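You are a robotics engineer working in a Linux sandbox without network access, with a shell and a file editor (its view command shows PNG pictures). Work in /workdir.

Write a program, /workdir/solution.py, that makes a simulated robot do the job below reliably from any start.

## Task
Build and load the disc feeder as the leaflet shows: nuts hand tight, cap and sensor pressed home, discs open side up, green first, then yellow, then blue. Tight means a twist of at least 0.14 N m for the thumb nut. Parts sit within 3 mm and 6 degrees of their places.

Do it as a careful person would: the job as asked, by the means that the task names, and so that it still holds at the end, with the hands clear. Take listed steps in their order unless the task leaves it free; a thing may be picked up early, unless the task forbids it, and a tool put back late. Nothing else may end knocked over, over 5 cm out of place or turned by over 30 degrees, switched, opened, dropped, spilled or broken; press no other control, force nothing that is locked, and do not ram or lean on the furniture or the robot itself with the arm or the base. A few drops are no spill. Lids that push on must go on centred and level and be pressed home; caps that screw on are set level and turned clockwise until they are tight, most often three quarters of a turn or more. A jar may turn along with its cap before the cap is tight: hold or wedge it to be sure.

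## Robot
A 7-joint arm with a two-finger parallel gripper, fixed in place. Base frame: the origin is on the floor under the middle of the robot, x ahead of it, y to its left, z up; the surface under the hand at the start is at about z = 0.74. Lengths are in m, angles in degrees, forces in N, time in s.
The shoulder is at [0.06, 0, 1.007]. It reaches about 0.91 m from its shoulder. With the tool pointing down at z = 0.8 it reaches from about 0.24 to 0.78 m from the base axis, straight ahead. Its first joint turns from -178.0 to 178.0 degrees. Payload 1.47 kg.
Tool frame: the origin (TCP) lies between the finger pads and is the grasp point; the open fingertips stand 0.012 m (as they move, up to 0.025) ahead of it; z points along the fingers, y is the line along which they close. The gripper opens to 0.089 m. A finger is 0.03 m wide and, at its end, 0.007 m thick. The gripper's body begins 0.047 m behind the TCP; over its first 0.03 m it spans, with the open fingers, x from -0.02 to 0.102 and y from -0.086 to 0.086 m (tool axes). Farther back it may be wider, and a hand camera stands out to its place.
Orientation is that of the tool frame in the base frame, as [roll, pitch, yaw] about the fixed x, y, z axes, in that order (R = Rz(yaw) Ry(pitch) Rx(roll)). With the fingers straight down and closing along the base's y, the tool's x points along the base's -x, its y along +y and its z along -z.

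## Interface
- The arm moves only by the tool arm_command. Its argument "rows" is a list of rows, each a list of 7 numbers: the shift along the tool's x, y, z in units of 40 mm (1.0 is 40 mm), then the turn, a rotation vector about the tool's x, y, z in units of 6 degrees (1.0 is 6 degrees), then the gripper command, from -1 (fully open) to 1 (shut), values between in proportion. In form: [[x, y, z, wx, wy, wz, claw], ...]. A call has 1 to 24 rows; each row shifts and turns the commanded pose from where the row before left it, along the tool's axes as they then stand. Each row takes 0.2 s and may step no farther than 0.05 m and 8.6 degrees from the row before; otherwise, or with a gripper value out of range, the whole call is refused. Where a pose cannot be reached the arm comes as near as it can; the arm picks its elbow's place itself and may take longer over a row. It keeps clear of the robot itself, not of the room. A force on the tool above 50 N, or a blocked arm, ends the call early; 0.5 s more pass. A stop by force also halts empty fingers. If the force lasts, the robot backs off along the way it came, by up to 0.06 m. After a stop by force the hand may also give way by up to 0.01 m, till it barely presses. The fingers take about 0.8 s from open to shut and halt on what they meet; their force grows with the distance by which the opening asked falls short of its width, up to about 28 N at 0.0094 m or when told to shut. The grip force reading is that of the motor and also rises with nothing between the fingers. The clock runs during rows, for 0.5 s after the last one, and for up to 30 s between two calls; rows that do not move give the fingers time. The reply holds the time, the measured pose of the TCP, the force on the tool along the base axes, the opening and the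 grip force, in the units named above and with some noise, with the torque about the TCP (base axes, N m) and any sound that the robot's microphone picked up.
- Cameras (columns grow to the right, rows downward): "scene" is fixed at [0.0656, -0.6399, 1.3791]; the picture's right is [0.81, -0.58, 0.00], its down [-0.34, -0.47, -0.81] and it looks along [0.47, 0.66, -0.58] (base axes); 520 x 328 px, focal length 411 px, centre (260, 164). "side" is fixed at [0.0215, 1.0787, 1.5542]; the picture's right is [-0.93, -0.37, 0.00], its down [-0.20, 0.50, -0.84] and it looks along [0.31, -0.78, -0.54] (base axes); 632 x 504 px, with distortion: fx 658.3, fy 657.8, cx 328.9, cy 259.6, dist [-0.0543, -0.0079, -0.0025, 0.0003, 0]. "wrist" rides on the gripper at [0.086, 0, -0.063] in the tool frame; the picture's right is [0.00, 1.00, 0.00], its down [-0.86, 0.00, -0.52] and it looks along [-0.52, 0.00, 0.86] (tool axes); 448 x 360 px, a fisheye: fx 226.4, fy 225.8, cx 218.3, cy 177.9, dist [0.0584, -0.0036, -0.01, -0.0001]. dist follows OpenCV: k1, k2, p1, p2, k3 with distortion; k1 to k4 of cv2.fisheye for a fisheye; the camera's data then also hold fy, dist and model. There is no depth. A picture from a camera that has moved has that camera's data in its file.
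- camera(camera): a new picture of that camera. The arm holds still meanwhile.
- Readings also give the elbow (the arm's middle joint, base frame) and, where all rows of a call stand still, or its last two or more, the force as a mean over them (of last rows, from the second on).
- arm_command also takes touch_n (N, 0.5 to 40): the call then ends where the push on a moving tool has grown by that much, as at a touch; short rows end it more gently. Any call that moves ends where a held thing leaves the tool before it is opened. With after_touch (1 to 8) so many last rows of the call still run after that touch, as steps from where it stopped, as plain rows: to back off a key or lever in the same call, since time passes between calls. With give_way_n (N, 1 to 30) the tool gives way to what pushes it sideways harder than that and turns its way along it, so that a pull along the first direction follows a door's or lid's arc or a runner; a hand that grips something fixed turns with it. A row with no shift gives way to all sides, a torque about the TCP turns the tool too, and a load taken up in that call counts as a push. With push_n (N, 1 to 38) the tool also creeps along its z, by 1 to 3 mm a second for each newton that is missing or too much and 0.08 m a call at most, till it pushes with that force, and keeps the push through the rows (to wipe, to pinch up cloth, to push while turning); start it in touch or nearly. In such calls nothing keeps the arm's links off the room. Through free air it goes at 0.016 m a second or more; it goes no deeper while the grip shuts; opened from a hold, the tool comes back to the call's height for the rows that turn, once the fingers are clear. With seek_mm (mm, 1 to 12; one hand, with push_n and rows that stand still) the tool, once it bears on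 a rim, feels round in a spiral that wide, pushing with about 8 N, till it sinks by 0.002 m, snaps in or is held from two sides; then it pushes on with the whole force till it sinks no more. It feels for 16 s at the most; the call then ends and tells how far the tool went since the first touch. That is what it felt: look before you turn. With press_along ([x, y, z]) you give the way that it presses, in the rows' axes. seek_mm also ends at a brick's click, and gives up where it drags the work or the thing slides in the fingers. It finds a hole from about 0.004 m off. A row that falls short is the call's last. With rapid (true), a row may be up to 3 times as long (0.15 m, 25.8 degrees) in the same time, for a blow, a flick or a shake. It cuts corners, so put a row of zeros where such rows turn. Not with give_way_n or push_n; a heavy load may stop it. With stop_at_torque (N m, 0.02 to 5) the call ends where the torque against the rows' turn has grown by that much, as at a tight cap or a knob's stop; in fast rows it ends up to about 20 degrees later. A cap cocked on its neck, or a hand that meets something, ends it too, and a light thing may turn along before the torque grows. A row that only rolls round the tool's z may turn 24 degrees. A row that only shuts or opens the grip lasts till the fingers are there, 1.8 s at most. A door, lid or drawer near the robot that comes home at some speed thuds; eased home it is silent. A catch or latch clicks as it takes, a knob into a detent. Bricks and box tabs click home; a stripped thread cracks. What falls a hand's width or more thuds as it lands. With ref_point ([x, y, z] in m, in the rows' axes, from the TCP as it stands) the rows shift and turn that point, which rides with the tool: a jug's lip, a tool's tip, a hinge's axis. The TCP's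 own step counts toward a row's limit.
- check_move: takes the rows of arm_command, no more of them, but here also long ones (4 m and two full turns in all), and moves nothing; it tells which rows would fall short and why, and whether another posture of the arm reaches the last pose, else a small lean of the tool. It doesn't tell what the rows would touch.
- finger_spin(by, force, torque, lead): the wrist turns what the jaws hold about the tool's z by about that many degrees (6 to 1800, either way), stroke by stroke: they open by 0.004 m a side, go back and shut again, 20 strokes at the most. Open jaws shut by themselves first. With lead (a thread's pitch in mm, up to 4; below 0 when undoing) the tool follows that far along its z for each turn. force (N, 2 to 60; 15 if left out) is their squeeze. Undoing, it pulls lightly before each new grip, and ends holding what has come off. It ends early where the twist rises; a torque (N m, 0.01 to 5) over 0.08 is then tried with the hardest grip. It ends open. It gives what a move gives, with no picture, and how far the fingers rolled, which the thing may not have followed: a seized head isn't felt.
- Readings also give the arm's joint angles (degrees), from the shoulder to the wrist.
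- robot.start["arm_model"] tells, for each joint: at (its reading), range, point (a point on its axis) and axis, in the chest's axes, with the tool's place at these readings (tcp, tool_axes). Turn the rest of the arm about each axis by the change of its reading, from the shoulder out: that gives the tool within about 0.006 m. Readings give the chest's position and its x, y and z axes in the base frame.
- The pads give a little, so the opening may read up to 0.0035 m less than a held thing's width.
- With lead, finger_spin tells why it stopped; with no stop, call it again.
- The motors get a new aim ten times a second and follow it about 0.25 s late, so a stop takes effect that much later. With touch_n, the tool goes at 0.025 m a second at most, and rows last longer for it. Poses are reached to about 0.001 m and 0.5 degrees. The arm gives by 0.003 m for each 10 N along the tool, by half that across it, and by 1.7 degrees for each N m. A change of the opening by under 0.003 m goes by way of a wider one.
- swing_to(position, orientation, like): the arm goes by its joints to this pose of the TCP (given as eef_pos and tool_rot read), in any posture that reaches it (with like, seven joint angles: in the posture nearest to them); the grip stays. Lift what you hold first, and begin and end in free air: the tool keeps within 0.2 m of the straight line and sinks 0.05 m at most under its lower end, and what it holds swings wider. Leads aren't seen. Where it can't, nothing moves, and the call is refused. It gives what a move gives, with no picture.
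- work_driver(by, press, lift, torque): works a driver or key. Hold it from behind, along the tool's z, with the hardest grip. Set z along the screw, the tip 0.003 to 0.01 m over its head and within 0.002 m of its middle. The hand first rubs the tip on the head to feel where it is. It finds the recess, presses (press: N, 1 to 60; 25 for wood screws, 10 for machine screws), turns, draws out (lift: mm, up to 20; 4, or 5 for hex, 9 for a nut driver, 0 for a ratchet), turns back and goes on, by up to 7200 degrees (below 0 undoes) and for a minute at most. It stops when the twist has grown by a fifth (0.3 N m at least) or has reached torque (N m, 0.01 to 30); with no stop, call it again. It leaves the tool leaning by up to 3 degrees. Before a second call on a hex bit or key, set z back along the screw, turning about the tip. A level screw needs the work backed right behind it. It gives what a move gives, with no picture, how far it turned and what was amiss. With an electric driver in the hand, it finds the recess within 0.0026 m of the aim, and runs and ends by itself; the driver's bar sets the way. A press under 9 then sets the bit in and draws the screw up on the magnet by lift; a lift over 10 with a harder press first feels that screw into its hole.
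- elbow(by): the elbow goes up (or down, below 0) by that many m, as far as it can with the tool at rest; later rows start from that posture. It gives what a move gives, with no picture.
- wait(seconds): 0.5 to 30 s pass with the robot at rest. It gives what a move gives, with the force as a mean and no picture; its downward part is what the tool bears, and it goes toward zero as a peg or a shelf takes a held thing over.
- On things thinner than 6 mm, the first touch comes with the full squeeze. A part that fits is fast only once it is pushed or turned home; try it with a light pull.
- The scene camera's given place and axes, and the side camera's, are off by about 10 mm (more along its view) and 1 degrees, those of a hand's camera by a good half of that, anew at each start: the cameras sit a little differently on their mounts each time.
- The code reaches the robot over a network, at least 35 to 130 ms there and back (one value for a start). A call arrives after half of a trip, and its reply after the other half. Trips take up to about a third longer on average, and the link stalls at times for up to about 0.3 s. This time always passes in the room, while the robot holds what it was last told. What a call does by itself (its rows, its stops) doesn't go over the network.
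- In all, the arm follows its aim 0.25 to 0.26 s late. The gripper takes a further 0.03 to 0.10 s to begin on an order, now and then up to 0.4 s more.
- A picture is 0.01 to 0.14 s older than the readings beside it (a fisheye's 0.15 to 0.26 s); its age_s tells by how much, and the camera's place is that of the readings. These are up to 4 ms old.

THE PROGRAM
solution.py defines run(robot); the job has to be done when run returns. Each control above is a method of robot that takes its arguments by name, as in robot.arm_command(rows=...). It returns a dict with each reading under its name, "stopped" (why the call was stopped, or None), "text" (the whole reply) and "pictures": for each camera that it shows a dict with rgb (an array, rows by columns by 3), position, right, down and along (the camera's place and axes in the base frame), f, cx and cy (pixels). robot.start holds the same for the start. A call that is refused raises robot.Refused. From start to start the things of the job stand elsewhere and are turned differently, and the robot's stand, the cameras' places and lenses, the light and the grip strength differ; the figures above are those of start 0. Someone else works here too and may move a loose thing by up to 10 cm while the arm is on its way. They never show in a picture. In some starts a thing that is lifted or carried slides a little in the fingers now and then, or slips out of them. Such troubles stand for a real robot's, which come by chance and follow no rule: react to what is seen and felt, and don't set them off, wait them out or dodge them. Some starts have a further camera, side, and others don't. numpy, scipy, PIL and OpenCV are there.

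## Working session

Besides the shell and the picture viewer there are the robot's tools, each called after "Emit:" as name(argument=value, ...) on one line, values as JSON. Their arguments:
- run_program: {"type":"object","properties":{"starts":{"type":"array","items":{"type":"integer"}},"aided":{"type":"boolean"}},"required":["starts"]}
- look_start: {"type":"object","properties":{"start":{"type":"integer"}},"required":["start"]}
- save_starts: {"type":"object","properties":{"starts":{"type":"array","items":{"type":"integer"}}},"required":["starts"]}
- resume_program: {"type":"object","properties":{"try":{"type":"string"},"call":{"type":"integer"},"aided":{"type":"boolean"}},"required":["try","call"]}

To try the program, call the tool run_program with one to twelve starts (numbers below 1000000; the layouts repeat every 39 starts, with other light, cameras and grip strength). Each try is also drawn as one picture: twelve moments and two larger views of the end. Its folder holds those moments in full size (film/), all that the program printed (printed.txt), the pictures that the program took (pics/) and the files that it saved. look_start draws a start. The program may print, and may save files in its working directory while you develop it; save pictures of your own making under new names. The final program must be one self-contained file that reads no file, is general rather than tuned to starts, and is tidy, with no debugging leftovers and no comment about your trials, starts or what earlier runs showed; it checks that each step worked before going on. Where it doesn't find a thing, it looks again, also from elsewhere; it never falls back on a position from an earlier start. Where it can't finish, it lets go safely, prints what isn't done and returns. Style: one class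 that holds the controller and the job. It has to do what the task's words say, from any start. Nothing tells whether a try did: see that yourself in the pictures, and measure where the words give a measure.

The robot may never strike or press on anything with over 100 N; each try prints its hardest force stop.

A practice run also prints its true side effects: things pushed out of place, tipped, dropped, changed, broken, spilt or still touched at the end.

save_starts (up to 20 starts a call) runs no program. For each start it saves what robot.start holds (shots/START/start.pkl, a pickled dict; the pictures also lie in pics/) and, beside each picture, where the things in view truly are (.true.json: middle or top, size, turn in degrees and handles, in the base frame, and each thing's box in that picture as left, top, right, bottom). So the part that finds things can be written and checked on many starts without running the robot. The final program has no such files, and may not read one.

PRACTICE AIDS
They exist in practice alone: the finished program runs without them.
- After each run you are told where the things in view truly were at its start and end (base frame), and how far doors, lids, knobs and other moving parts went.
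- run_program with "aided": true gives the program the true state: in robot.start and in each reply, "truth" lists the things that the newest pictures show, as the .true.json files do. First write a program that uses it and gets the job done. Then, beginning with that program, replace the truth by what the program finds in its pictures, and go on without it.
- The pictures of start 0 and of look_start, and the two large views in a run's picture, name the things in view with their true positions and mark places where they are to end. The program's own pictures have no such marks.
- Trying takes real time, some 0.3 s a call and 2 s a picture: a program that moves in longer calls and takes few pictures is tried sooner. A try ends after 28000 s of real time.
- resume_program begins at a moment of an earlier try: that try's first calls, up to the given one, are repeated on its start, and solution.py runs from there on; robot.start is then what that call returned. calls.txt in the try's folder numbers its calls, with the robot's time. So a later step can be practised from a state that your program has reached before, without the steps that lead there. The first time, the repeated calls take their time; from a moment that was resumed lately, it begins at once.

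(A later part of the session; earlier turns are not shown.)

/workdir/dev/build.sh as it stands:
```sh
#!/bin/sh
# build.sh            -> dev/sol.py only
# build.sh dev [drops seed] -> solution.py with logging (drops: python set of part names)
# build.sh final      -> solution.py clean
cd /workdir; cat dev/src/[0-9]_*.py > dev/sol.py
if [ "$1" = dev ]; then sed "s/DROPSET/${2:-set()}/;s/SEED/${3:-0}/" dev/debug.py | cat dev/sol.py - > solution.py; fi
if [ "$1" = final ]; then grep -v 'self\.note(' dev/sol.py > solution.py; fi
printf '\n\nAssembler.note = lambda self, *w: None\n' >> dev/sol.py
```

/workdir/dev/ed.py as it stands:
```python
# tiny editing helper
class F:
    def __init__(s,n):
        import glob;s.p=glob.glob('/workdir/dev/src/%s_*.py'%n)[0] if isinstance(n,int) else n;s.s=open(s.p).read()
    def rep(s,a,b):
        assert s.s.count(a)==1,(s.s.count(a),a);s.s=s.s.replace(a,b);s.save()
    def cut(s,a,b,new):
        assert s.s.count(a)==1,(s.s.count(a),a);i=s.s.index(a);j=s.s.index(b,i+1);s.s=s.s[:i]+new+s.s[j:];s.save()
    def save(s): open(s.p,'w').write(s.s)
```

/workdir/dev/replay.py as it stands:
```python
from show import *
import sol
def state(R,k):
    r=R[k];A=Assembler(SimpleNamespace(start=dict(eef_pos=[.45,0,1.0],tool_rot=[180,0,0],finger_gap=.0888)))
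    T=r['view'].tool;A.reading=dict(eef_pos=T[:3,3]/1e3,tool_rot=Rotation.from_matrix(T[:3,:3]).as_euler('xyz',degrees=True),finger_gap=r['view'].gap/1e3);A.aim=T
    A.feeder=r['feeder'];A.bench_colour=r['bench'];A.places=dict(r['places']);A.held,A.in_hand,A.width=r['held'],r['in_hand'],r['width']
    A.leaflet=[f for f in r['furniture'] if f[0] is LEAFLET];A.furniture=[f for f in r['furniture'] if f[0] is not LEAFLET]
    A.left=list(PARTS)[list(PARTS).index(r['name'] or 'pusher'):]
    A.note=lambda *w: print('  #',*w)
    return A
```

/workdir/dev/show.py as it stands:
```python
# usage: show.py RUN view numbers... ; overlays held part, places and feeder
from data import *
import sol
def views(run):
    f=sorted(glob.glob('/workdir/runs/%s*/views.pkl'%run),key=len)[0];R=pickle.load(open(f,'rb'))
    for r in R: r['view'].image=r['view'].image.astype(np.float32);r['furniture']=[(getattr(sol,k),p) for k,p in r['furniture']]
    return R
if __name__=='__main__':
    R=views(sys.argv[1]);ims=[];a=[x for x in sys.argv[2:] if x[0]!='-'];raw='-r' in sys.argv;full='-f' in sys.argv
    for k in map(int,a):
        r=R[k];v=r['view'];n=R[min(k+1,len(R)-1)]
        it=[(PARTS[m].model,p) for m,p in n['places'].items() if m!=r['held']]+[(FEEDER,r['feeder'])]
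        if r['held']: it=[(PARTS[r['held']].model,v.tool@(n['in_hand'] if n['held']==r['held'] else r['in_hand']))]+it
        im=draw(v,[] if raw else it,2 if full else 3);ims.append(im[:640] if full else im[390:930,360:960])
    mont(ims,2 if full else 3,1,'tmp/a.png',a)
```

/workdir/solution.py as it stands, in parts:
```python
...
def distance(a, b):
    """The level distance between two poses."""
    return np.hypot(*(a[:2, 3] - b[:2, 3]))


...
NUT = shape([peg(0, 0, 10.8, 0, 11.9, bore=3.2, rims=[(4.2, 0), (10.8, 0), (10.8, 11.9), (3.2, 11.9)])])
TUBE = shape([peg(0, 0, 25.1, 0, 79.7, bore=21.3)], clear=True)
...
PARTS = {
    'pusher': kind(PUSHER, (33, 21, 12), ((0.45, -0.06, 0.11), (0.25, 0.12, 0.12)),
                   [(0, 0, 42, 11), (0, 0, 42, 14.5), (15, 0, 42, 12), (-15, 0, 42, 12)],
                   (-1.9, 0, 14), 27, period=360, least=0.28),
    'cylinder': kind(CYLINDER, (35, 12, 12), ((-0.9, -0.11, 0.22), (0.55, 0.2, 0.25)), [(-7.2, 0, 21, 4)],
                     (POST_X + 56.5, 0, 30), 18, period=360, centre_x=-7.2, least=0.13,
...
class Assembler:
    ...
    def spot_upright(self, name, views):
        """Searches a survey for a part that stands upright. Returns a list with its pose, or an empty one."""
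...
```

Emit:
run_program(starts=[196,197,198,200,202,203,205,206,207,209,212,222])

```text
start 196: the program crashed; ended at 79 s after 62 calls; force stops 0; side effects: none; picture: runs/036_start196/film.png
truly, at the start (base frame, m): pusher block middle [0.253, 0.226, 0.759], turned -45.0 degrees; air cylinder middle [0.353, 0.449, 0.761], turned 175.0 degrees; magazine bridge middle [0.543, 0.029, 0.748], turned 169.0 degrees; magazine tube middle [0.253, 0.068, 0.78], turned 45.0 degrees; test disc middle [0.668, 0.342, 0.752], turned -102.0 degrees; test disc middle [0.477, 0.364, 0.756], turned 143.0 degrees; test disc middle [0.399, 0.38, 0.756], turned -163.0 degrees; light sensor middle [0.341, -0.171, 0.761], turned 83.0 degrees; thumb nut middle [0.442, -0.289, 0.746], turned -105.0 degrees; thumb nut middle [0.299, -0.212, 0.75], turned 28.0 degrees; pivot cap middle [0.615, 0.338, 0.748], turned 119.0 degrees; kitting tray middle [0.396, -0.169, 0.746], turned -90.0 degrees; leaflet middle [0.734, 0.056, 0.873], turned -82.0 degrees
truly, at the end (base frame, m): pusher block middle [0.253, 0.226, 0.759], turned -45.0 degrees; air cylinder middle [0.353, 0.449, 0.761], turned 175.0 degrees; magazine bridge middle [0.543, 0.029, 0.748], turned 169.0 degrees; magazine tube middle [0.253, 0.068, 0.78], turned 45.0 degrees; test disc middle [0.668, 0.342, 0.752], turned -102.0 degrees; test disc middle [0.477, 0.364, 0.756], turned 143.0 degrees; test disc middle [0.399, 0.38, 0.756], turned -163.0 degrees; light sensor middle [0.341, -0.171, 0.761], turned 83.0 degrees; thumb nut middle [0.442, -0.289, 0.746], turned -105.0 degrees; thumb nut middle [0.299, -0.212, 0.75], turned 28.0 degrees; pivot cap middle [0.615, 0.338, 0.748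], turned 119.0 degrees; kitting tray middle [0.394, 0.381, 0.746], turned -89.0 degrees; kitting tray middle [0.396, -0.169, 0.746], turned -90.0 degrees; leaflet middle [0.734, 0.056, 0.873], turned -82.0 degrees
Traceback (most recent call last):
  File "solution.py", line 1750, in run
    Assembler(robot).work()
    ~~~~~~~~~~~~~~~~~~~~~^^
  File "solution.py", line 1737, in work
    self.explore()
    ~~~~~~~~~~~~^^
  File "solution.py", line 1201, in explore
    for name in sorted(PARTS, key=lambda name: PARTS[name].model in (NUT, TUBE)):
                ~~~~~~^^^^^^^^^^^^^^^^^^^^^^^^^^^^^^^^^^^^^^^^^^^^^^^^^^^^^^^^^^
  File "solution.py", line 1201, in <lambda>
    for name in sorted(PARTS, key=lambda name: PARTS[name].model in (NUT, TUBE)):
                                               ^^^^^^^^^^^^^^^^^^^^^^^^^^^^^^^^
ValueError: The truth value of an array with more than one element is ambiguous. Use a.any() or a.all()

start 197: the program crashed; ended at 91 s after 71 calls; force stops 0; side effects: none; picture: runs/036_start197/film.png
truly, at the start (base frame, m): pusher block middle [0.677, 0.043, 0.759], turned -49.0 degrees; air cylinder middle [0.577, -0.173, 0.757], turned -98.0 degrees; magazine bridge middle [0.444, -0.534, 0.752], turned -102.0 degrees; magazine tube middle [0.599, -0.625, 0.78], turned 50.0 degrees; test disc middle [0.282, -0.21, 0.752], turned 145.0 degrees; test disc middle [0.283, 0.011, 0.756], turned -72.0 degrees; test disc middle [0.578, -0.011, 0.752], turned 62.0 degrees; light sensor middle [0.461, -0.702, 0.757], turned -82.0 degrees; thumb nut middle [0.522, -0.352, 0.746], turned 2.0 degrees; thumb nut middle [0.306, -0.328, 0.746], turned 166.0 degrees; pivot cap middle [0.518, -0.175, 0.748], turned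 -165.0 degrees; kitting tray middle [0.39, 0.007, 0.746], turned -90.0 degrees
truly, at the end (base frame, m): pusher block middle [0.677, 0.043, 0.759], turned -49.0 degrees; air cylinder middle [0.577, -0.173, 0.757], turned -98.0 degrees; magazine bridge middle [0.444, -0.534, 0.752], turned -102.0 degrees; magazine tube middle [0.599, -0.625, 0.78], turned 50.0 degrees; test disc middle [0.282, -0.21, 0.752], turned 145.0 degrees; test disc middle [0.283, 0.011, 0.756], turned -72.0 degrees; test disc middle [0.578, -0.011, 0.752], turned 62.0 degrees; light sensor middle [0.461, -0.702, 0.757], turned -82.0 degrees; thumb nut middle [0.522, -0.352, 0.746], turned 2.0 degrees; thumb nut middle [0.306, -0.328, 0.746], turned 166.0 degrees; pivot cap middle [0.518, -0.175, 0.748], turned -165.0 degrees; kitting tray middle [0.39, 0.007, 0.746], turned -90.0 degrees; leaflet middle [0.744, -0.275, 0.873], turned -83.0 degrees; kitting tray middle [0.38, -0.575, 0.746], turned -91.0 degrees
Traceback (most recent call last):
  File "solution.py", line 1750, in run
    Assembler(robot).work()
    ~~~~~~~~~~~~~~~~~~~~~^^
  File "solution.py", line 1737, in work
    self.explore()
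    ~~~~~~~~~~~~^^
  File "solution.py", line 1201, in explore
    for name in sorted(PARTS, key=lambda name: PARTS[name].model in (NUT, TUBE)):
                ~~~~~~^^^^^^^^^^^^^^^^^^^^^^^^^^^^^^^^^^^^^^^^^^^^^^^^^^^^^^^^^^
  File "solution.py", line 1201, in <lambda>
    for name in sorted(PARTS, key=lambda name: PARTS[name].model in (NUT, TUBE)):
                                               ^^^^^^^^^^^^^^^^^^^^^^^^^^^^^^^^
ValueError: The truth value of an array with more than one element is ambiguous. Use a.any() or a.all()

start 198: the program crashed; ended at 85 s after 71 calls; force stops 0; side effects: none; picture: runs/036_start198/film.png
truly, at the start (base frame, m): pusher block middle [0.188, 0.443, 0.759], turned 46.0 degrees; air cylinder middle [0.189, 0.617, 0.761], turned -49.0 degrees; magazine bridge middle [0.639, 0.304, 0.752], turned -46.0 degrees; magazine tube middle [0.587, 0.156, 0.784], turned -129.0 degrees; test disc middle [0.499, 0.559, 0.752], turned -153.0 degrees; test disc middle [0.289, 0.647, 0.756], turned 37.0 degrees; test disc middle [0.102, 0.463, 0.752], turned -40.0 degrees; light sensor middle [0.393, 0.282, 0.757], turned 74.0 degrees; thumb nut middle [0.493, 0.1, 0.746], turned 179.0 degrees; thumb nut middle [0.573, 0.495, 0.746], turned -79.0 degrees; pivot cap middle [0.322, 0.33, 0.748], turned 76.0 degrees; kitting tray middle [0.635, 0.24, 0.746], turned -49.0 degrees
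truly, at the end (base frame, m): pusher block middle [0.188, 0.443, 0.759], turned 46.0 degrees; air cylinder middle [0.189, 0.617, 0.761], turned -49.0 degrees; magazine bridge middle [0.639, 0.304, 0.752], turned -46.0 degrees; magazine tube middle [0.587, 0.156, 0.784], turned -129.0 degrees; test disc middle [0.499, 0.559, 0.752], turned -153.0 degrees; test disc middle [0.289, 0.647, 0.756], turned 37.0 degrees; test disc middle [0.102, 0.463, 0.752], turned -40.0 degrees; light sensor middle [0.393, 0.282, 0.757], turned 74.0 degrees; thumb nut middle [0.493, 0.1, 0.746], turned 179.0 degrees; thumb nut middle [0.573, 0.495, 0.746], turned -79.0 degrees; pivot cap middle [0.322, 0.33, 0.748], turned 76.0 degrees; kitting tray middle [0.209, 0.634, 0.746], turned -46.0 degrees; leaflet middle [0.618, 0.653, 0.873], turned -47.0 degrees; kitting tray middle [0.635, 0.24, 0.746], turned -49.0 degrees
Traceback (most recent call last):
  File "solution.py", line 1750, in run
    Assembler(robot).work()
    ~~~~~~~~~~~~~~~~~~~~~^^
  File "solution.py", line 1737, in work
    self.explore()
    ~~~~~~~~~~~~^^
  File "solution.py", line 1201, in explore
    for name in sorted(PARTS, key=lambda name: PARTS[name].model in (NUT, TUBE)):
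                ~~~~~~^^^^^^^^^^^^^^^^^^^^^^^^^^^^^^^^^^^^^^^^^^^^^^^^^^^^^^^^^^
  File "solution.py", line 1201, in <lambda>
    for name in sorted(PARTS, key=lambda name: PARTS[name].model in (NUT, TUBE)):
                                               ^^^^^^^^^^^^^^^^^^^^^^^^^^^^^^^^
ValueError: The truth value of an array with more than one element is ambiguous. Use a.any() or a.all()

start 200: the program crashed; ended at 79 s after 62 calls; force stops 0; side effects: none; picture: runs/036_start200/film.png
truly, at the start (base frame, m): pusher block middle [0.137, 0.659, 0.763], turned 151.0 degrees; air cylinder middle [0.182, 0.393, 0.757], turned 175.0 degrees; magazine bridge middle [0.27, 0.26, 0.748], turned -110.0 degrees; magazine tube middle [0.632, 0.318, 0.78], turned 34.0 degrees; test disc middle [0.301, 0.633, 0.752], turned -64.0 degrees; test disc middle [0.037, 0.583, 0.756], turned 129.0 degrees; test disc middle [0.043, 0.463, 0.756], turned 111.0 degrees; light sensor middle [0.524, 0.104, 0.761], turned -145.0 degrees; thumb nut middle [0.538, 0.309, 0.75], turned 176.0 degrees; thumb nut middle [0.712, 0.249, 0.746], turned 50.0 degrees; pivot cap middle [0.024, 0.691, 0.748], turned -133.0 degrees; kitting tray middle [0.508, 0.197, 0.746], turned -45.0 degrees
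truly, at the end (base frame, m): pusher block middle [0.137, 0.659, 0.763], turned 151.0 degrees; air cylinder middle [0.182, 0.393, 0.757], turned 175.0 degrees; magazine bridge middle [0.27, 0.26, 0.748], turned -110.0 degrees; magazine tube middle [0.632, 0.318, 0.78], turned 34.0 degrees; test disc middle [0.301, 0.633, 0.752], turned -64.0 degrees; test disc middle [0.037, 0.583, 0.756], turned 129.0 degrees; test disc middle [0.043, 0.463, 0.756], turned 111.0 degrees; light sensor middle [0.524, 0.104, 0.761], turned -145.0 degrees; thumb nut middle [0.538, 0.309, 0.75], turned 176.0 degrees; thumb nut middle [0.712, 0.249, 0.746], turned 50.0 degrees; pivot cap middle [0.024, 0.691, 0.748], turned -133.0 degrees; kitting tray middle [0.09, 0.579, 0.746], turned -47.0 degrees; leaflet middle [0.481, 0.679, 0.873], turned -41.0 degrees; kitting tray middle [0.508, 0.197, 0.746], turned -45.0 degrees
Traceback (most recent call last):
  File "solution.py", line 1750, in run
    Assembler(robot).work()
    ~~~~~~~~~~~~~~~~~~~~~^^
  File "solution.py", line 1737, in work
    self.explore()
    ~~~~~~~~~~~~^^
  File "solution.py", line 1201, in explore
    for name in sorted(PARTS, key=lambda name: PARTS[name].model in (NUT, TUBE)):
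                ~~~~~~^^^^^^^^^^^^^^^^^^^^^^^^^^^^^^^^^^^^^^^^^^^^^^^^^^^^^^^^^^
  File "solution.py", line 1201, in <lambda>
    for name in sorted(PARTS, key=lambda name: PARTS[name].model in (NUT, TUBE)):
                                               ^^^^^^^^^^^^^^^^^^^^^^^^^^^^^^^^
ValueError: The truth value of an array with more than one element is ambiguous. Use a.any() or a.all()

start 202: the program crashed; ended at 82 s after 66 calls; force stops 0; side effects: none; picture: runs/036_start202/film.png
truly, at the start (base frame, m): pusher block middle [0.398, 0.748, 0.759], turned 52.0 degrees; air cylinder middle [0.294, 0.355, 0.76], turned 20.0 degrees; magazine bridge middle [0.651, 0.202, 0.752], turned -37.0 degrees; magazine tube middle [0.492, 0.035, 0.78], turned 135.0 degrees; test disc middle [0.144, 0.373, 0.752], turned 64.0 degrees; test disc middle [0.082, 0.433, 0.752], turned -56.0 degrees; test disc middle [0.545, 0.43, 0.752], turned 130.0 degrees; light sensor middle [0.604, 0.377, 0.757], turned 11.0 degrees; thumb nut middle [0.574, 0.011, 0.746], turned 158.0 degrees; thumb nut middle [0.671, 0.071, 0.75], turned 29.0 degrees; pivot cap middle [0.16, 0.529, 0.751], turned -151.0 degrees
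truly, at the end (base frame, m): pusher block middle [0.398, 0.748, 0.759], turned 52.0 degrees; air cylinder middle [0.294, 0.355, 0.76], turned 20.0 degrees; magazine bridge middle [0.651, 0.202, 0.752], turned -37.0 degrees; magazine tube middle [0.492, 0.035, 0.78], turned 135.0 degrees; test disc middle [0.144, 0.373, 0.752], turned 64.0 degrees; test disc middle [0.082, 0.433, 0.752], turned -56.0 degrees; test disc middle [0.545, 0.43, 0.752], turned 130.0 degrees; light sensor middle [0.604, 0.377, 0.757], turned 11.0 degrees; thumb nut middle [0.574, 0.011, 0.746], turned 158.0 degrees; thumb nut middle [0.671, 0.071, 0.75], turned 29.0 degrees; pivot cap middle [0.16, 0.529, 0.751], turned -151.0 degrees; kitting tray middle [0.246, 0.529, 0.746], turned -45.0 degrees; leaflet middle [0.656, 0.577, 0.873], turned -46.0 degrees; kitting tray middle [0.656, 0.139, 0.746], turned -40.0 degrees
Traceback (most recent call last):
  File "solution.py", line 1750, in run
    Assembler(robot).work()
    ~~~~~~~~~~~~~~~~~~~~~^^
  File "solution.py", line 1737, in work
    self.explore()
    ~~~~~~~~~~~~^^
  File "solution.py", line 1201, in explore
    for name in sorted(PARTS, key=lambda name: PARTS[name].model in (NUT, TUBE)):
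                ~~~~~~^^^^^^^^^^^^^^^^^^^^^^^^^^^^^^^^^^^^^^^^^^^^^^^^^^^^^^^^^^
  File "solution.py", line 1201, in <lambda>
    for name in sorted(PARTS, key=lambda name: PARTS[name].model in (NUT, TUBE)):
                                               ^^^^^^^^^^^^^^^^^^^^^^^^^^^^^^^^
ValueError: The truth value of an array with more than one element is ambiguous. Use a.any() or a.all()

start 203: the program crashed; ended at 76 s after 60 calls; force stops 0; side effects: none; picture: runs/036_start203/film.png
truly, at the start (base frame, m): pusher block middle [0.166, 0.484, 0.763], turned -18.0 degrees; air cylinder middle [0.262, 0.352, 0.757], turned -40.0 degrees; magazine bridge middle [0.383, 0.215, 0.748], turned 79.0 degrees; magazine tube middle [0.658, 0.198, 0.784], turned 127.0 degrees; test disc middle [0.204, 0.33, 0.752], turned 126.0 degrees; test disc middle [0.086, 0.401, 0.752], turned -111.0 degrees; test disc middle [0.418, 0.577, 0.752], turned 121.0 degrees; light sensor middle [0.514, 0.427, 0.757], turned -36.0 degrees; thumb nut middle [0.458, 0.073, 0.746], turned -169.0 degrees; thumb nut middle [0.595, 0.125, 0.75], turned 94.0 degrees; pivot cap middle [0.056, 0.464, 0.748], turned -105.0 degrees; kitting tray middle [0.201, 0.579, 0.746], turned -41.0 degrees
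truly, at the end (base frame, m): pusher block middle [0.166, 0.484, 0.763], turned -18.0 degrees; air cylinder middle [0.262, 0.352, 0.757], turned -40.0 degrees; magazine bridge middle [0.383, 0.215, 0.748], turned 79.0 degrees; magazine tube middle [0.658, 0.198, 0.784], turned 127.0 degrees; test disc middle [0.204, 0.33, 0.752], turned 126.0 degrees; test disc middle [0.086, 0.401, 0.752], turned -111.0 degrees; test disc middle [0.418, 0.577, 0.752], turned 121.0 degrees; light sensor middle [0.514, 0.427, 0.757], turned -36.0 degrees; thumb nut middle [0.458, 0.073, 0.746], turned -169.0 degrees; thumb nut middle [0.595, 0.125, 0.75], turned 94.0 degrees; pivot cap middle [0.056, 0.464, 0.748], turned -105.0 degrees; leaflet middle [0.598, 0.613, 0.873], turned -43.0 degrees; kitting tray middle [0.201, 0.579, 0.746], turned -41.0 degrees; kitting tray middle [0.613, 0.136, 0.746], turned -43.0 degrees
Traceback (most recent call last):
  File "solution.py", line 1750, in run
    Assembler(robot).work()
    ~~~~~~~~~~~~~~~~~~~~~^^
  File "solution.py", line 1737, in work
    self.explore()
    ~~~~~~~~~~~~^^
  File "solution.py", line 1201, in explore
    for name in sorted(PARTS, key=lambda name: PARTS[name].model in (NUT, TUBE)):
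                ~~~~~~^^^^^^^^^^^^^^^^^^^^^^^^^^^^^^^^^^^^^^^^^^^^^^^^^^^^^^^^^^
  File "solution.py", line 1201, in <lambda>
    for name in sorted(PARTS, key=lambda name: PARTS[name].model in (NUT, TUBE)):
                                               ^^^^^^^^^^^^^^^^^^^^^^^^^^^^^^^^
ValueError: The truth value of an array with more than one element is ambiguous. Use a.any() or a.all()

start 205: the program crashed; ended at 84 s after 67 calls; force stops 0; side effects: none; picture: runs/036_start205/film.png
truly, at the start (base frame, m): pusher block middle [0.262, 0.435, 0.759], turned 20.0 degrees; air cylinder middle [0.212, 0.638, 0.761], turned -174.0 degrees; magazine bridge middle [0.797, 0.356, 0.748], turned 29.0 degrees; magazine tube middle [0.442, 0.159, 0.78], turned 167.0 degrees; test disc middle [0.367, 0.682, 0.756], turned -56.0 degrees; test disc middle [0.142, 0.49, 0.752], turned -115.0 degrees; test disc middle [0.352, 0.305, 0.752], turned 63.0 degrees; light sensor middle [0.539, 0.147, 0.761], turned -58.0 degrees; thumb nut middle [0.596, 0.177, 0.75], turned 14.0 degrees; thumb nut middle [0.472, 0.245, 0.746], turned -127.0 degrees; pivot cap middle [0.38, 0.211, 0.748], turned 167.0 degrees; kitting tray middle [0.649, 0.197, 0.746], turned -45.0 degrees
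truly, at the end (base frame, m): pusher block middle [0.262, 0.435, 0.759], turned 20.0 degrees; air cylinder middle [0.212, 0.638, 0.761], turned -174.0 degrees; magazine bridge middle [0.797, 0.356, 0.748], turned 29.0 degrees; magazine tube middle [0.442, 0.159, 0.78], turned 167.0 degrees; test disc middle [0.367, 0.682, 0.756], turned -56.0 degrees; test disc middle [0.142, 0.49, 0.752], turned -115.0 degrees; test disc middle [0.352, 0.305, 0.752], turned 63.0 degrees; light sensor middle [0.539, 0.147, 0.761], turned -58.0 degrees; thumb nut middle [0.596, 0.177, 0.75], turned 14.0 degrees; thumb nut middle [0.472, 0.245, 0.746], turned -127.0 degrees; pivot cap middle [0.38, 0.211, 0.748], turned 167.0 degrees; kitting tray middle [0.277, 0.621, 0.746], turned -48.0 degrees; leaflet middle [0.666, 0.663, 0.873], turned -39.0 degrees; kitting tray middle [0.649, 0.197, 0.746], turned -45.0 degrees
Traceback (most recent call last):
  File "solution.py", line 1750, in run
    Assembler(robot).work()
    ~~~~~~~~~~~~~~~~~~~~~^^
  File "solution.py", line 1737, in work
    self.explore()
    ~~~~~~~~~~~~^^
  File "solution.py", line 1201, in explore
    for name in sorted(PARTS, key=lambda name: PARTS[name].model in (NUT, TUBE)):
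                ~~~~~~^^^^^^^^^^^^^^^^^^^^^^^^^^^^^^^^^^^^^^^^^^^^^^^^^^^^^^^^^^
  File "solution.py", line 1201, in <lambda>
    for name in sorted(PARTS, key=lambda name: PARTS[name].model in (NUT, TUBE)):
                                               ^^^^^^^^^^^^^^^^^^^^^^^^^^^^^^^^
ValueError: The truth value of an array with more than one element is ambiguous. Use a.any() or a.all()

start 206: the program crashed; ended at 84 s after 67 calls; force stops 0; side effects: none; picture: runs/036_start206/film.png
truly, at the start (base frame, m): pusher block middle [0.114, 0.624, 0.763], turned -30.0 degrees; air cylinder middle [0.186, 0.55, 0.761], turned -117.0 degrees; magazine bridge middle [0.518, 0.18, 0.752], turned -40.0 degrees; magazine tube middle [0.328, 0.235, 0.78], turned -131.0 degrees; test disc middle [0.206, 0.272, 0.752], turned -137.0 degrees; test disc middle [0.32, 0.699, 0.752], turned -35.0 degrees; test disc middle [0.276, 0.308, 0.752], turned -43.0 degrees; light sensor middle [0.268, 0.218, 0.757], turned 122.0 degrees; thumb nut middle [0.358, 0.151, 0.746], turned 170.0 degrees; thumb nut middle [0.379, 0.203, 0.746], turned 137.0 degrees; pivot cap middle [0.314, 0.542, 0.748], turned -115.0 degrees; kitting tray middle [0.52, 0.116, 0.746], turned -43.0 degrees
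truly, at the end (base frame, m): pusher block middle [0.114, 0.624, 0.763], turned -30.0 degrees; air cylinder middle [0.186, 0.55, 0.761], turned -117.0 degrees; magazine bridge middle [0.518, 0.18, 0.752], turned -40.0 degrees; magazine tube middle [0.328, 0.235, 0.78], turned -131.0 degrees; test disc middle [0.206, 0.272, 0.752], turned -137.0 degrees; test disc middle [0.32, 0.699, 0.752], turned -35.0 degrees; test disc middle [0.276, 0.308, 0.752], turned -43.0 degrees; light sensor middle [0.268, 0.218, 0.757], turned 122.0 degrees; thumb nut middle [0.358, 0.151, 0.746], turned 170.0 degrees; thumb nut middle [0.379, 0.203, 0.746], turned 137.0 degrees; pivot cap middle [0.314, 0.542, 0.748], turned -115.0 degrees; leaflet middle [0.605, 0.457, 0.873], turned -53.0 degrees; kitting tray middle [0.124, 0.56, 0.746], turned -49.0 degrees; kitting tray middle [0.52, 0.116, 0.746], turned -43.0 degrees
Traceback (most recent call last):
  File "solution.py", line 1750, in run
    Assembler(robot).work()
    ~~~~~~~~~~~~~~~~~~~~~^^
  File "solution.py", line 1737, in work
    self.explore()
    ~~~~~~~~~~~~^^
  File "solution.py", line 1201, in explore
    for name in sorted(PARTS, key=lambda name: PARTS[name].model in (NUT, TUBE)):
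                ~~~~~~^^^^^^^^^^^^^^^^^^^^^^^^^^^^^^^^^^^^^^^^^^^^^^^^^^^^^^^^^^
  File "solution.py", line 1201, in <lambda>
    for name in sorted(PARTS, key=lambda name: PARTS[name].model in (NUT, TUBE)):
                                               ^^^^^^^^^^^^^^^^^^^^^^^^^^^^^^^^
ValueError: The truth value of an array with more than one element is ambiguous. Use a.any() or a.all()

start 207: the program crashed; ended at 79 s after 61 calls; force stops 0; side effects: none; picture: runs/036_start207/film.png
truly, at the start (base frame, m): pusher block middle [0.338, 0.197, 0.759], turned 69.0 degrees; air cylinder middle [0.394, 0.433, 0.761], turned -114.0 degrees; magazine bridge middle [0.684, 0.083, 0.752], turned -42.0 degrees; magazine tube middle [0.583, -0.129, 0.78], turned 75.0 degrees; test disc middle [0.642, 0.265, 0.752], turned -104.0 degrees; test disc middle [0.282, 0.477, 0.756], turned -95.0 degrees; test disc middle [0.433, 0.593, 0.752], turned 6.0 degrees; light sensor middle [0.883, 0.148, 0.757], turned -102.0 degrees; thumb nut middle [0.438, 0.042, 0.746], turned -12.0 degrees; thumb nut middle [0.805, 0.158, 0.746], turned 29.0 degrees; pivot cap middle [0.403, 0.136, 0.748], turned 61.0 degrees; kitting tray middle [0.283, 0.402, 0.746], turned -33.0 degrees
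truly, at the end (base frame, m): pusher block middle [0.338, 0.197, 0.759], turned 69.0 degrees; air cylinder middle [0.394, 0.433, 0.761], turned -114.0 degrees; magazine bridge middle [0.684, 0.083, 0.752], turned -42.0 degrees; magazine tube middle [0.583, -0.129, 0.78], turned 75.0 degrees; test disc middle [0.642, 0.265, 0.752], turned -104.0 degrees; test disc middle [0.282, 0.477, 0.756], turned -95.0 degrees; test disc middle [0.433, 0.593, 0.752], turned 6.0 degrees; light sensor middle [0.883, 0.148, 0.757], turned -102.0 degrees; thumb nut middle [0.438, 0.042, 0.746], turned -12.0 degrees; thumb nut middle [0.805, 0.158, 0.746], turned 29.0 degrees; pivot cap middle [0.403, 0.136, 0.748], turned 61.0 degrees; kitting tray middle [0.283, 0.402, 0.746], turned -33.0 degrees; leaflet middle [0.691, 0.467, 0.873], turned -35.0 degrees; kitting tray middle [0.684, 0.02, 0.746], turned -45.0 degrees
Traceback (most recent call last):
  File "solution.py", line 1750, in run
    Assembler(robot).work()
    ~~~~~~~~~~~~~~~~~~~~~^^
  File "solution.py", line 1737, in work
    self.explore()
    ~~~~~~~~~~~~^^
  File "solution.py", line 1201, in explore
    for name in sorted(PARTS, key=lambda name: PARTS[name].model in (NUT, TUBE)):
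                ~~~~~~^^^^^^^^^^^^^^^^^^^^^^^^^^^^^^^^^^^^^^^^^^^^^^^^^^^^^^^^^^
  File "solution.py", line 1201, in <lambda>
    for name in sorted(PARTS, key=lambda name: PARTS[name].model in (NUT, TUBE)):
                                               ^^^^^^^^^^^^^^^^^^^^^^^^^^^^^^^^
ValueError: The truth value of an array with more than one element is ambiguous. Use a.any() or a.all()

start 209: the program crashed; ended at 81 s after 63 calls; force stops 0; side effects: none; picture: runs/036_start209/film.png
truly, at the start (base frame, m): pusher block middle [0.431, 0.705, 0.759], turned 145.0 degrees; air cylinder middle [0.329, 0.485, 0.761], turned -14.0 degrees; magazine bridge middle [0.617, -0.033, 0.752], turned -134.0 degrees; magazine tube middle [0.811, 0.147, 0.78], turned 162.0 degrees; test disc middle [0.34, 0.182, 0.752], turned 10.0 degrees; test disc middle [0.255, 0.215, 0.752], turned -138.0 degrees; test disc middle [0.212, 0.338, 0.756], turned -41.0 degrees; light sensor middle [0.678, 0.05, 0.761], turned -158.0 degrees; thumb nut middle [0.379, 0.101, 0.746], turned 153.0 degrees; thumb nut middle [0.576, -0.122, 0.746], turned 86.0 degrees; pivot cap middle [0.085, 0.38, 0.748], turned 104.0 degrees
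truly, at the end (base frame, m): pusher block middle [0.431, 0.705, 0.759], turned 145.0 degrees; air cylinder middle [0.329, 0.485, 0.761], turned -14.0 degrees; magazine bridge middle [0.617, -0.033, 0.752], turned -134.0 degrees; magazine tube middle [0.811, 0.147, 0.78], turned 162.0 degrees; test disc middle [0.34, 0.182, 0.752], turned 10.0 degrees; test disc middle [0.255, 0.215, 0.752], turned -138.0 degrees; test disc middle [0.212, 0.338, 0.756], turned -41.0 degrees; light sensor middle [0.678, 0.05, 0.761], turned -158.0 degrees; thumb nut middle [0.379, 0.101, 0.746], turned 153.0 degrees; thumb nut middle [0.576, -0.122, 0.746], turned 86.0 degrees; pivot cap middle [0.085, 0.38, 0.748], turned 104.0 degrees; leaflet middle [0.632, 0.49, 0.873], turned -35.0 degrees; kitting tray middle [0.281, 0.423, 0.746], turned -45.0 degrees; kitting tray middle [0.693, 0.029, 0.746], turned -53.0 degrees
Traceback (most recent call last):
  File "solution.py", line 1750, in run
    Assembler(robot).work()
    ~~~~~~~~~~~~~~~~~~~~~^^
  File "solution.py", line 1737, in work
    self.explore()
    ~~~~~~~~~~~~^^
  File "solution.py", line 1201, in explore
    for name in sorted(PARTS, key=lambda name: PARTS[name].model in (NUT, TUBE)):
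                ~~~~~~^^^^^^^^^^^^^^^^^^^^^^^^^^^^^^^^^^^^^^^^^^^^^^^^^^^^^^^^^^
  File "solution.py", line 1201, in <lambda>
    for name in sorted(PARTS, key=lambda name: PARTS[name].model in (NUT, TUBE)):
                                               ^^^^^^^^^^^^^^^^^^^^^^^^^^^^^^^^
ValueError: The truth value of an array with more than one element is ambiguous. Use a.any() or a.all()

start 212: the program crashed; ended at 74 s after 59 calls; force stops 0; side effects: none; picture: runs/036_start212/film.png
truly, at the start (base frame, m): pusher block middle [0.367, -0.235, 0.759], turned -144.0 degrees; air cylinder middle [0.631, -0.139, 0.761], turned -149.0 degrees; magazine bridge middle [0.226, -0.635, 0.752], turned 179.0 degrees; magazine tube middle [0.141, -0.565, 0.784], turned -139.0 degrees; test disc middle [0.808, -0.232, 0.752], turned 162.0 degrees; test disc middle [0.685, -0.22, 0.756], turned 30.0 degrees; test disc middle [0.779, -0.42, 0.752], turned 113.0 degrees; light sensor middle [0.472, -0.493, 0.757], turned 76.0 degrees; thumb nut middle [0.295, -0.512, 0.746], turned -47.0 degrees; thumb nut middle [0.431, -0.558, 0.746], turned -71.0 degrees; pivot cap middle [0.565, -0.083, 0.751], turned 162.0 degrees; kitting tray middle [0.199, -0.6, 0.746], turned -136.0 degrees; leaflet middle [0.592, -0.661, 0.873], turned -128.0 degrees; kitting tray middle [0.6, -0.175, 0.746], turned -135.0 degrees
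truly, at the end (base frame, m): pusher block middle [0.367, -0.235, 0.759], turned -144.0 degrees; air cylinder middle [0.631, -0.139, 0.761], turned -149.0 degrees; magazine bridge middle [0.226, -0.635, 0.752], turned 179.0 degrees; magazine tube middle [0.141, -0.565, 0.784], turned -139.0 degrees; test disc middle [0.808, -0.232, 0.752], turned 162.0 degrees; test disc middle [0.685, -0.22, 0.756], turned 30.0 degrees; test disc middle [0.779, -0.42, 0.752], turned 113.0 degrees; light sensor middle [0.472, -0.493, 0.757], turned 76.0 degrees; thumb nut middle [0.295, -0.512, 0.746], turned -47.0 degrees; thumb nut middle [0.431, -0.558, 0.746], turned -71.0 degrees; pivot cap middle [0.565, -0.083, 0.751], turned 162.0 degrees; kitting tray middle [0.6, -0.175, 0.746], turned -135.0 degrees; leaflet middle [0.592, -0.661, 0.873], turned -128.0 degrees; kitting tray middle [0.199, -0.6, 0.746], turned -136.0 degrees
Traceback (most recent call last):
  File "solution.py", line 1750, in run
    Assembler(robot).work()
    ~~~~~~~~~~~~~~~~~~~~~^^
  File "solution.py", line 1737, in work
    self.explore()
    ~~~~~~~~~~~~^^
  File "solution.py", line 1201, in explore
    for name in sorted(PARTS, key=lambda name: PARTS[name].model in (NUT, TUBE)):
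                ~~~~~~^^^^^^^^^^^^^^^^^^^^^^^^^^^^^^^^^^^^^^^^^^^^^^^^^^^^^^^^^^
  File "solution.py", line 1201, in <lambda>
    for name in sorted(PARTS, key=lambda name: PARTS[name].model in (NUT, TUBE)):
                                               ^^^^^^^^^^^^^^^^^^^^^^^^^^^^^^^^
ValueError: The truth value of an array with more than one element is ambiguous. Use a.any() or a.all()

start 222: the program crashed; ended at 73 s after 59 calls; force stops 0; side effects: none; picture: runs/036_start222/film.png
truly, at the start (base frame, m): pusher block middle [0.443, 0.471, 0.763], turned 131.0 degrees; air cylinder middle [0.263, 0.161, 0.757], turned -51.0 degrees; magazine bridge middle [0.445, -0.197, 0.752], turned 21.0 degrees; magazine tube middle [0.327, -0.204, 0.784], turned -171.0 degrees; test disc middle [0.546, 0.267, 0.752], turned 158.0 degrees; test disc middle [0.702, 0.421, 0.752], turned 84.0 degrees; test disc middle [0.297, 0.274, 0.752], turned -122.0 degrees; light sensor middle [0.215, -0.199, 0.757], turned -97.0 degrees; thumb nut middle [0.673, -0.219, 0.746], turned 25.0 degrees; thumb nut middle [0.251, 0.021, 0.746], turned -165.0 degrees; pivot cap middle [0.298, 0.447, 0.751], turned -115.0 degrees; kitting tray middle [0.378, 0.419, 0.746], turned -94.0 degrees; linen tray middle [0.368, 0.655, 0.755], turned -90.0 degrees
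truly, at the end (base frame, m): pusher block middle [0.443, 0.471, 0.763], turned 131.0 degrees; air cylinder middle [0.263, 0.161, 0.757], turned -51.0 degrees; magazine bridge middle [0.445, -0.197, 0.752], turned 21.0 degrees; magazine tube middle [0.327, -0.204, 0.784], turned -171.0 degrees; test disc middle [0.546, 0.267, 0.752], turned 158.0 degrees; test disc middle [0.702, 0.421, 0.752], turned 84.0 degrees; test disc middle [0.297, 0.274, 0.752], turned -122.0 degrees; light sensor middle [0.215, -0.199, 0.757], turned -97.0 degrees; thumb nut middle [0.673, -0.219, 0.746], turned 25.0 degrees; thumb nut middle [0.251, 0.021, 0.746], turned -165.0 degrees; pivot cap middle [0.298, 0.447, 0.751], turned -115.0 degrees; kitting tray middle [0.378, 0.419, 0.746], turned -94.0 degrees; kitting tray middle [0.398, -0.17, 0.746], turned -90.0 degrees; leaflet middle [0.74, 0.06, 0.873], turned -102.0 degrees
Traceback (most recent call last):
  File "solution.py", line 1750, in run
    Assembler(robot).work()
    ~~~~~~~~~~~~~~~~~~~~~^^
  File "solution.py", line 1737, in work
    self.explore()
    ~~~~~~~~~~~~^^
  File "solution.py", line 1201, in explore
    for name in sorted(PARTS, key=lambda name: PARTS[name].model in (NUT, TUBE)):
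                ~~~~~~^^^^^^^^^^^^^^^^^^^^^^^^^^^^^^^^^^^^^^^^^^^^^^^^^^^^^^^^^^
  File "solution.py", line 1201, in <lambda>
    for name in sorted(PARTS, key=lambda name: PARTS[name].model in (NUT, TUBE)):
                                               ^^^^^^^^^^^^^^^^^^^^^^^^^^^^^^^^
ValueError: The truth value of an array with more than one element is ambiguous. Use a.any() or a.all()
```

```bash
cd /workdir; cat > /tmp/e.py <<'EOF'
from ed import *
f=F(6)
f.rep("""        for name in sorted(PARTS, key=lambda name: PARTS[name].model in (NUT, TUBE)):
""","""        for name in sorted(PARTS, key=lambda name: name.endswith(('nut', 'tube'))):  # The least distinct come last.
""")
EOF
cd dev; PYTHONPATH=$PYTHONPATH:. python3 /tmp/e.py; cd ..; dev/build.sh final; grep -n "model in (\|model ==\|model !=" solution.py; diff <(cat dev/src_034/*.py | grep -v 'self\.note(') solution.py; cat > /tmp/t.py <<'EOF'
import sys; sys.path.insert(0,'/workdir/dev')
from replay import *
R=views('034_start108');A=state(R,20);A.note=lambda *w:None
V=[r['view'] for r in R[:10]];old=dict(A.places);A.places={}
for name in sorted(PARTS, key=lambda name: name.endswith(('nut', 'tube'))):
    for p in A.spot_upright(name,V): A.places[name]=p;print(name,round(distance(p,old[name]),1))
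EOF
OMP_NUM_THREADS=1 python3 /tmp/t.py; cp solution.py dev/final_037.py
```

```text
274c274
< NUT = shape([peg(0, 0, 10.8, 0, 11.9, bore=3.2)])
---
> NUT = shape([peg(0, 0, 10.8, 0, 11.9, bore=3.2, rims=[(4.2, 0), (10.8, 0), (10.8, 11.9), (3.2, 11.9)])])
310,312c310,312
< PALM = shape([block(-20, 20, -52, 52, -77, -47), block(-38, 38, -56, 56, -150, -77), block(-54, -38, -22, 22, -125, -77),
<               block(68, 104, -19, 19, -85, -47), block(38, 84, -10, 10, -125, -70), peg(0, 0, 48, -295, -150)],
<              spacing=14)
---
> PALM = shape([block(-20, 20, -52, 52, -77, -47), block(-38, 38, -56, 56, -150, -77),
>               block(-54, -38, -22, 22, -125, -77), block(68, 104, -19, 19, -85, -47),
>               block(38, 84, -10, 10, -125, -70), peg(0, 0, 48, -295, -150)], spacing=14)
561c561,562
<             score = np.sqrt(np.maximum(score, 0) * np.maximum(correlate(paint_map, np.r_[face, border], values, turn), 0))
---
>             painted = correlate(paint_map, np.r_[face, border], values, turn)
>             score = np.sqrt(np.maximum(score, 0) * np.maximum(painted, 0))
696c697,698
<     when it lies flat, and its twins the turns that leave it looking much the same.
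---
>     when it lies flat, and its twins the turns that leave it looking much the same. least is the lowest
>     rating at which a sighting of it counts.
708a711,714
>     if pinches is None:
>         pinches = [(middle, axis, width) for axis, width in zip(axes, widths) if width < 70]
>     twins = [about(middle, turn) for turn in turns
>              if np.abs(np.linalg.norm(turn[:3, :3] * core, axis=1) - core).max() < 1.5]
711,712c717,718
<         period=period, flats=flats, attitudes=attitudes,
<         least=least, reversible=reversible, snaps=snaps, rests=rests, heights=heights,
---
>         period=period, flats=flats, attitudes=attitudes, least=least, reversible=reversible, snaps=snaps,
>         rests=rests, heights=heights, pinches=pinches, twins=twins,
714,715d719
<         pinches=[(middle, axis, width) for axis, width in zip(axes, widths) if width < 70] if pinches is None else pinches,
<         twins=[about(middle, turn) for turn in turns if np.abs(np.linalg.norm(turn[:3, :3] * core, axis=1) - core).max() < 1.5],
720,721c724
<     return kind(NUT, (11, 11, 6), ((-0.1, 0.04, -0.29), (0.8, 0.12, 0.16)), [(0, 0, 22, 2.5)], (STUD_X, y, 57), 8,
<                 reversible=True)
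---
>     return kind(NUT, (11, 11, 6), ((-0.1, 0.04, -0.29), (0.8, 0.12, 0.16)), [(0, 0, 22, 2.5)], (STUD_X, y, 57), 8)
725c728,729
<     return kind(DISC, (20, 20, 12), paint, [(0, 0, 40, 11), (0, 0, 40, 14.5)], (STUD_X, 0, 14 + 24 * layer), 9, 104 - 24 * layer)
---
>     return kind(DISC, (20, 20, 12), paint, [(0, 0, 40, 11), (0, 0, 40, 14.5)], (STUD_X, 0, 14 + 24 * layer), 9,
>                 fall=104 - 24 * layer)
729,730c733,735
<     'pusher': kind(PUSHER, (33, 21, 12), ((0.45, -0.06, 0.11), (0.25, 0.12, 0.12)), 
<                    [(0, 0, 42, 11), (0, 0, 42, 14.5), (15, 0, 42, 12), (-15, 0, 42, 12)], (-1.9, 0, 14), 27, period=360, least=0.28),
---
>     'pusher': kind(PUSHER, (33, 21, 12), ((0.45, -0.06, 0.11), (0.25, 0.12, 0.12)),
>                    [(0, 0, 42, 11), (0, 0, 42, 14.5), (15, 0, 42, 12), (-15, 0, 42, 12)],
>                    (-1.9, 0, 14), 27, period=360, least=0.28),
739c744,745
<                    + [((0, y, 8), (0, 0, 1), 16) for y in (-45, 45)] + [((0, y, 11), (0, 1, 0), 41) for y in (-42.6, 42.6)]),
---
>                    + [((0, y, 8), (0, 0, 1), 16) for y in (-45, 45)]
>                    + [((0, y, 5), (0, 1, 0), 47.7) for y in (-39.2, 39.2)]),
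1153c1159,1160
<                 views = [self.look_from(apply(level(*SHOULDER, angle), (450, 0, 160)), tilt) for angle in range(-90, 91, 30)]
---
>                 views = [self.look_from(apply(level(*SHOULDER, angle), (450, 0, 160)), tilt)
>                          for angle in range(-90, 91, 30)]
1194c1201
<         for name in sorted(PARTS, key=lambda name: PARTS[name].reversible):
---
>         for name in sorted(PARTS, key=lambda name: name.endswith(('nut', 'tube'))):  # The least distinct come last.
1228,1230c1235,1238
<         results = [fit(part.model, pose, views, (4, 4, 4, 8, 8, 8), others, (5, 3, 2, 1.5), frame(apply(pose, part.middle)))
<                    for _, pose in sightings]
<         return [found.pose for found in sorted(results, key=lambda found: -found.merit * self.credit(name, found.pose, views))]
---
>         results = [fit(part.model, pose, views, (4, 4, 4, 8, 8, 8), others, (5, 3, 2, 1.5),
>                        frame(apply(pose, part.middle))) for _, pose in sightings]
>         results.sort(key=lambda found: -found.merit * self.credit(name, found.pose, views))
>         return [found.pose for found in results]
1241c1249,1250
<             if found.support > 0.42 and found.merit > 0.055 * len(model.edges) and self.credit(name, found.pose, views) > 0.25:
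---
>             if (found.support > 0.42 and found.merit > 0.055 * len(model.edges)
>                     and self.credit(name, found.pose, views) > 0.25):
1252c1261,1262
<         tiles = [centre for centre in tiles if (np.abs(apply(inverse(self.feeder), (*centre, 0))[:2] - (0, 50)) < (560, 350)).all()]
---
>         tiles = [centre for centre in tiles
>                  if (np.abs(apply(inverse(self.feeder), (*centre, 0))[:2] - (0, 50)) < (560, 350)).all()]
1268c1278,1279
<             propped = np.ptp(ground(apply(free.pose, part.corners))) > 2 or abs(lean_of(free.pose) - lean_of(flat.pose)) > 11
---
>             propped = (np.ptp(ground(apply(free.pose, part.corners))) > 2
>                        or abs(lean_of(free.pose) - lean_of(flat.pose)) > 11)
1485c1496,1497
<         self.in_hand = frame((inverse(self.tool) @ place)[:3, 3] * (1, 0, 1) + in_hand[:3, 3] * (0, 1, 0), turn_of(in_hand))
---
>         x, _, z = (inverse(self.tool) @ place)[:3, 3]
>         self.in_hand = frame((x, in_hand[1, 3], z), turn_of(in_hand))  # The fingers centre the part along y.
1501c1513,1514
<         touching = points[(np.abs(points[:, 0]) < 16) & (points[:, 2] < tip) & (np.abs(points[:, 1]) > self.width / 2 - 2)]
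---
>         x, y, z = points.T
>         touching = points[(np.abs(x) < 16) & (np.abs(y) > self.width / 2 - 2) & (z < tip)]
1573c1586,1587
<         def is_down():
---
>         def height():
>             """How far above its goal the part is. Notes whether it was heard to snap in."""
1578c1592
<             return (self.tool @ self.in_hand - goal)[2, 3] < proud or part.snaps and self.fast
---
>             return 0 if part.snaps and self.fast else (self.tool @ self.in_hand - goal)[2, 3]
1584,1587c1598,1603
<         if is_down():
<             return True
<         self.press(6, push_n=12 if part.snaps else 8, seek_mm=3)
<         return is_down()
---
>         if height() > proud:
>             self.press(6, push_n=12 if part.snaps else 8, seek_mm=3)
>         if part.model is NUT and height() < 3.7:  # Only upside down does a nut slide over the thread.
>             self.in_hand = self.in_hand @ about(part.middle, frame(turn=(180, 0, 0)))
>             return False
>         return height() <= proud
1623a1640
>             above = raised(goal, PARTS[name].entry + 15) @ inverse(self.in_hand)
1627c1644
<             self.move(line(self.aim, raised(goal, PARTS[name].entry + 15) @ inverse(self.in_hand), 8), touch_n=20)
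---
>             self.move(line(self.aim, above, 8), touch_n=20)
1643c1660
<         for _ in range(16):
---
>         for _ in range(20):
pusher 367.7
cylinder 2.8
sensor 0.0
bridge 0.0
cap 0.0
green disc 0.0
yellow disc 0.0
blue disc 0.0
first nut 0.0
second nut 0.0
tube 0.2
```

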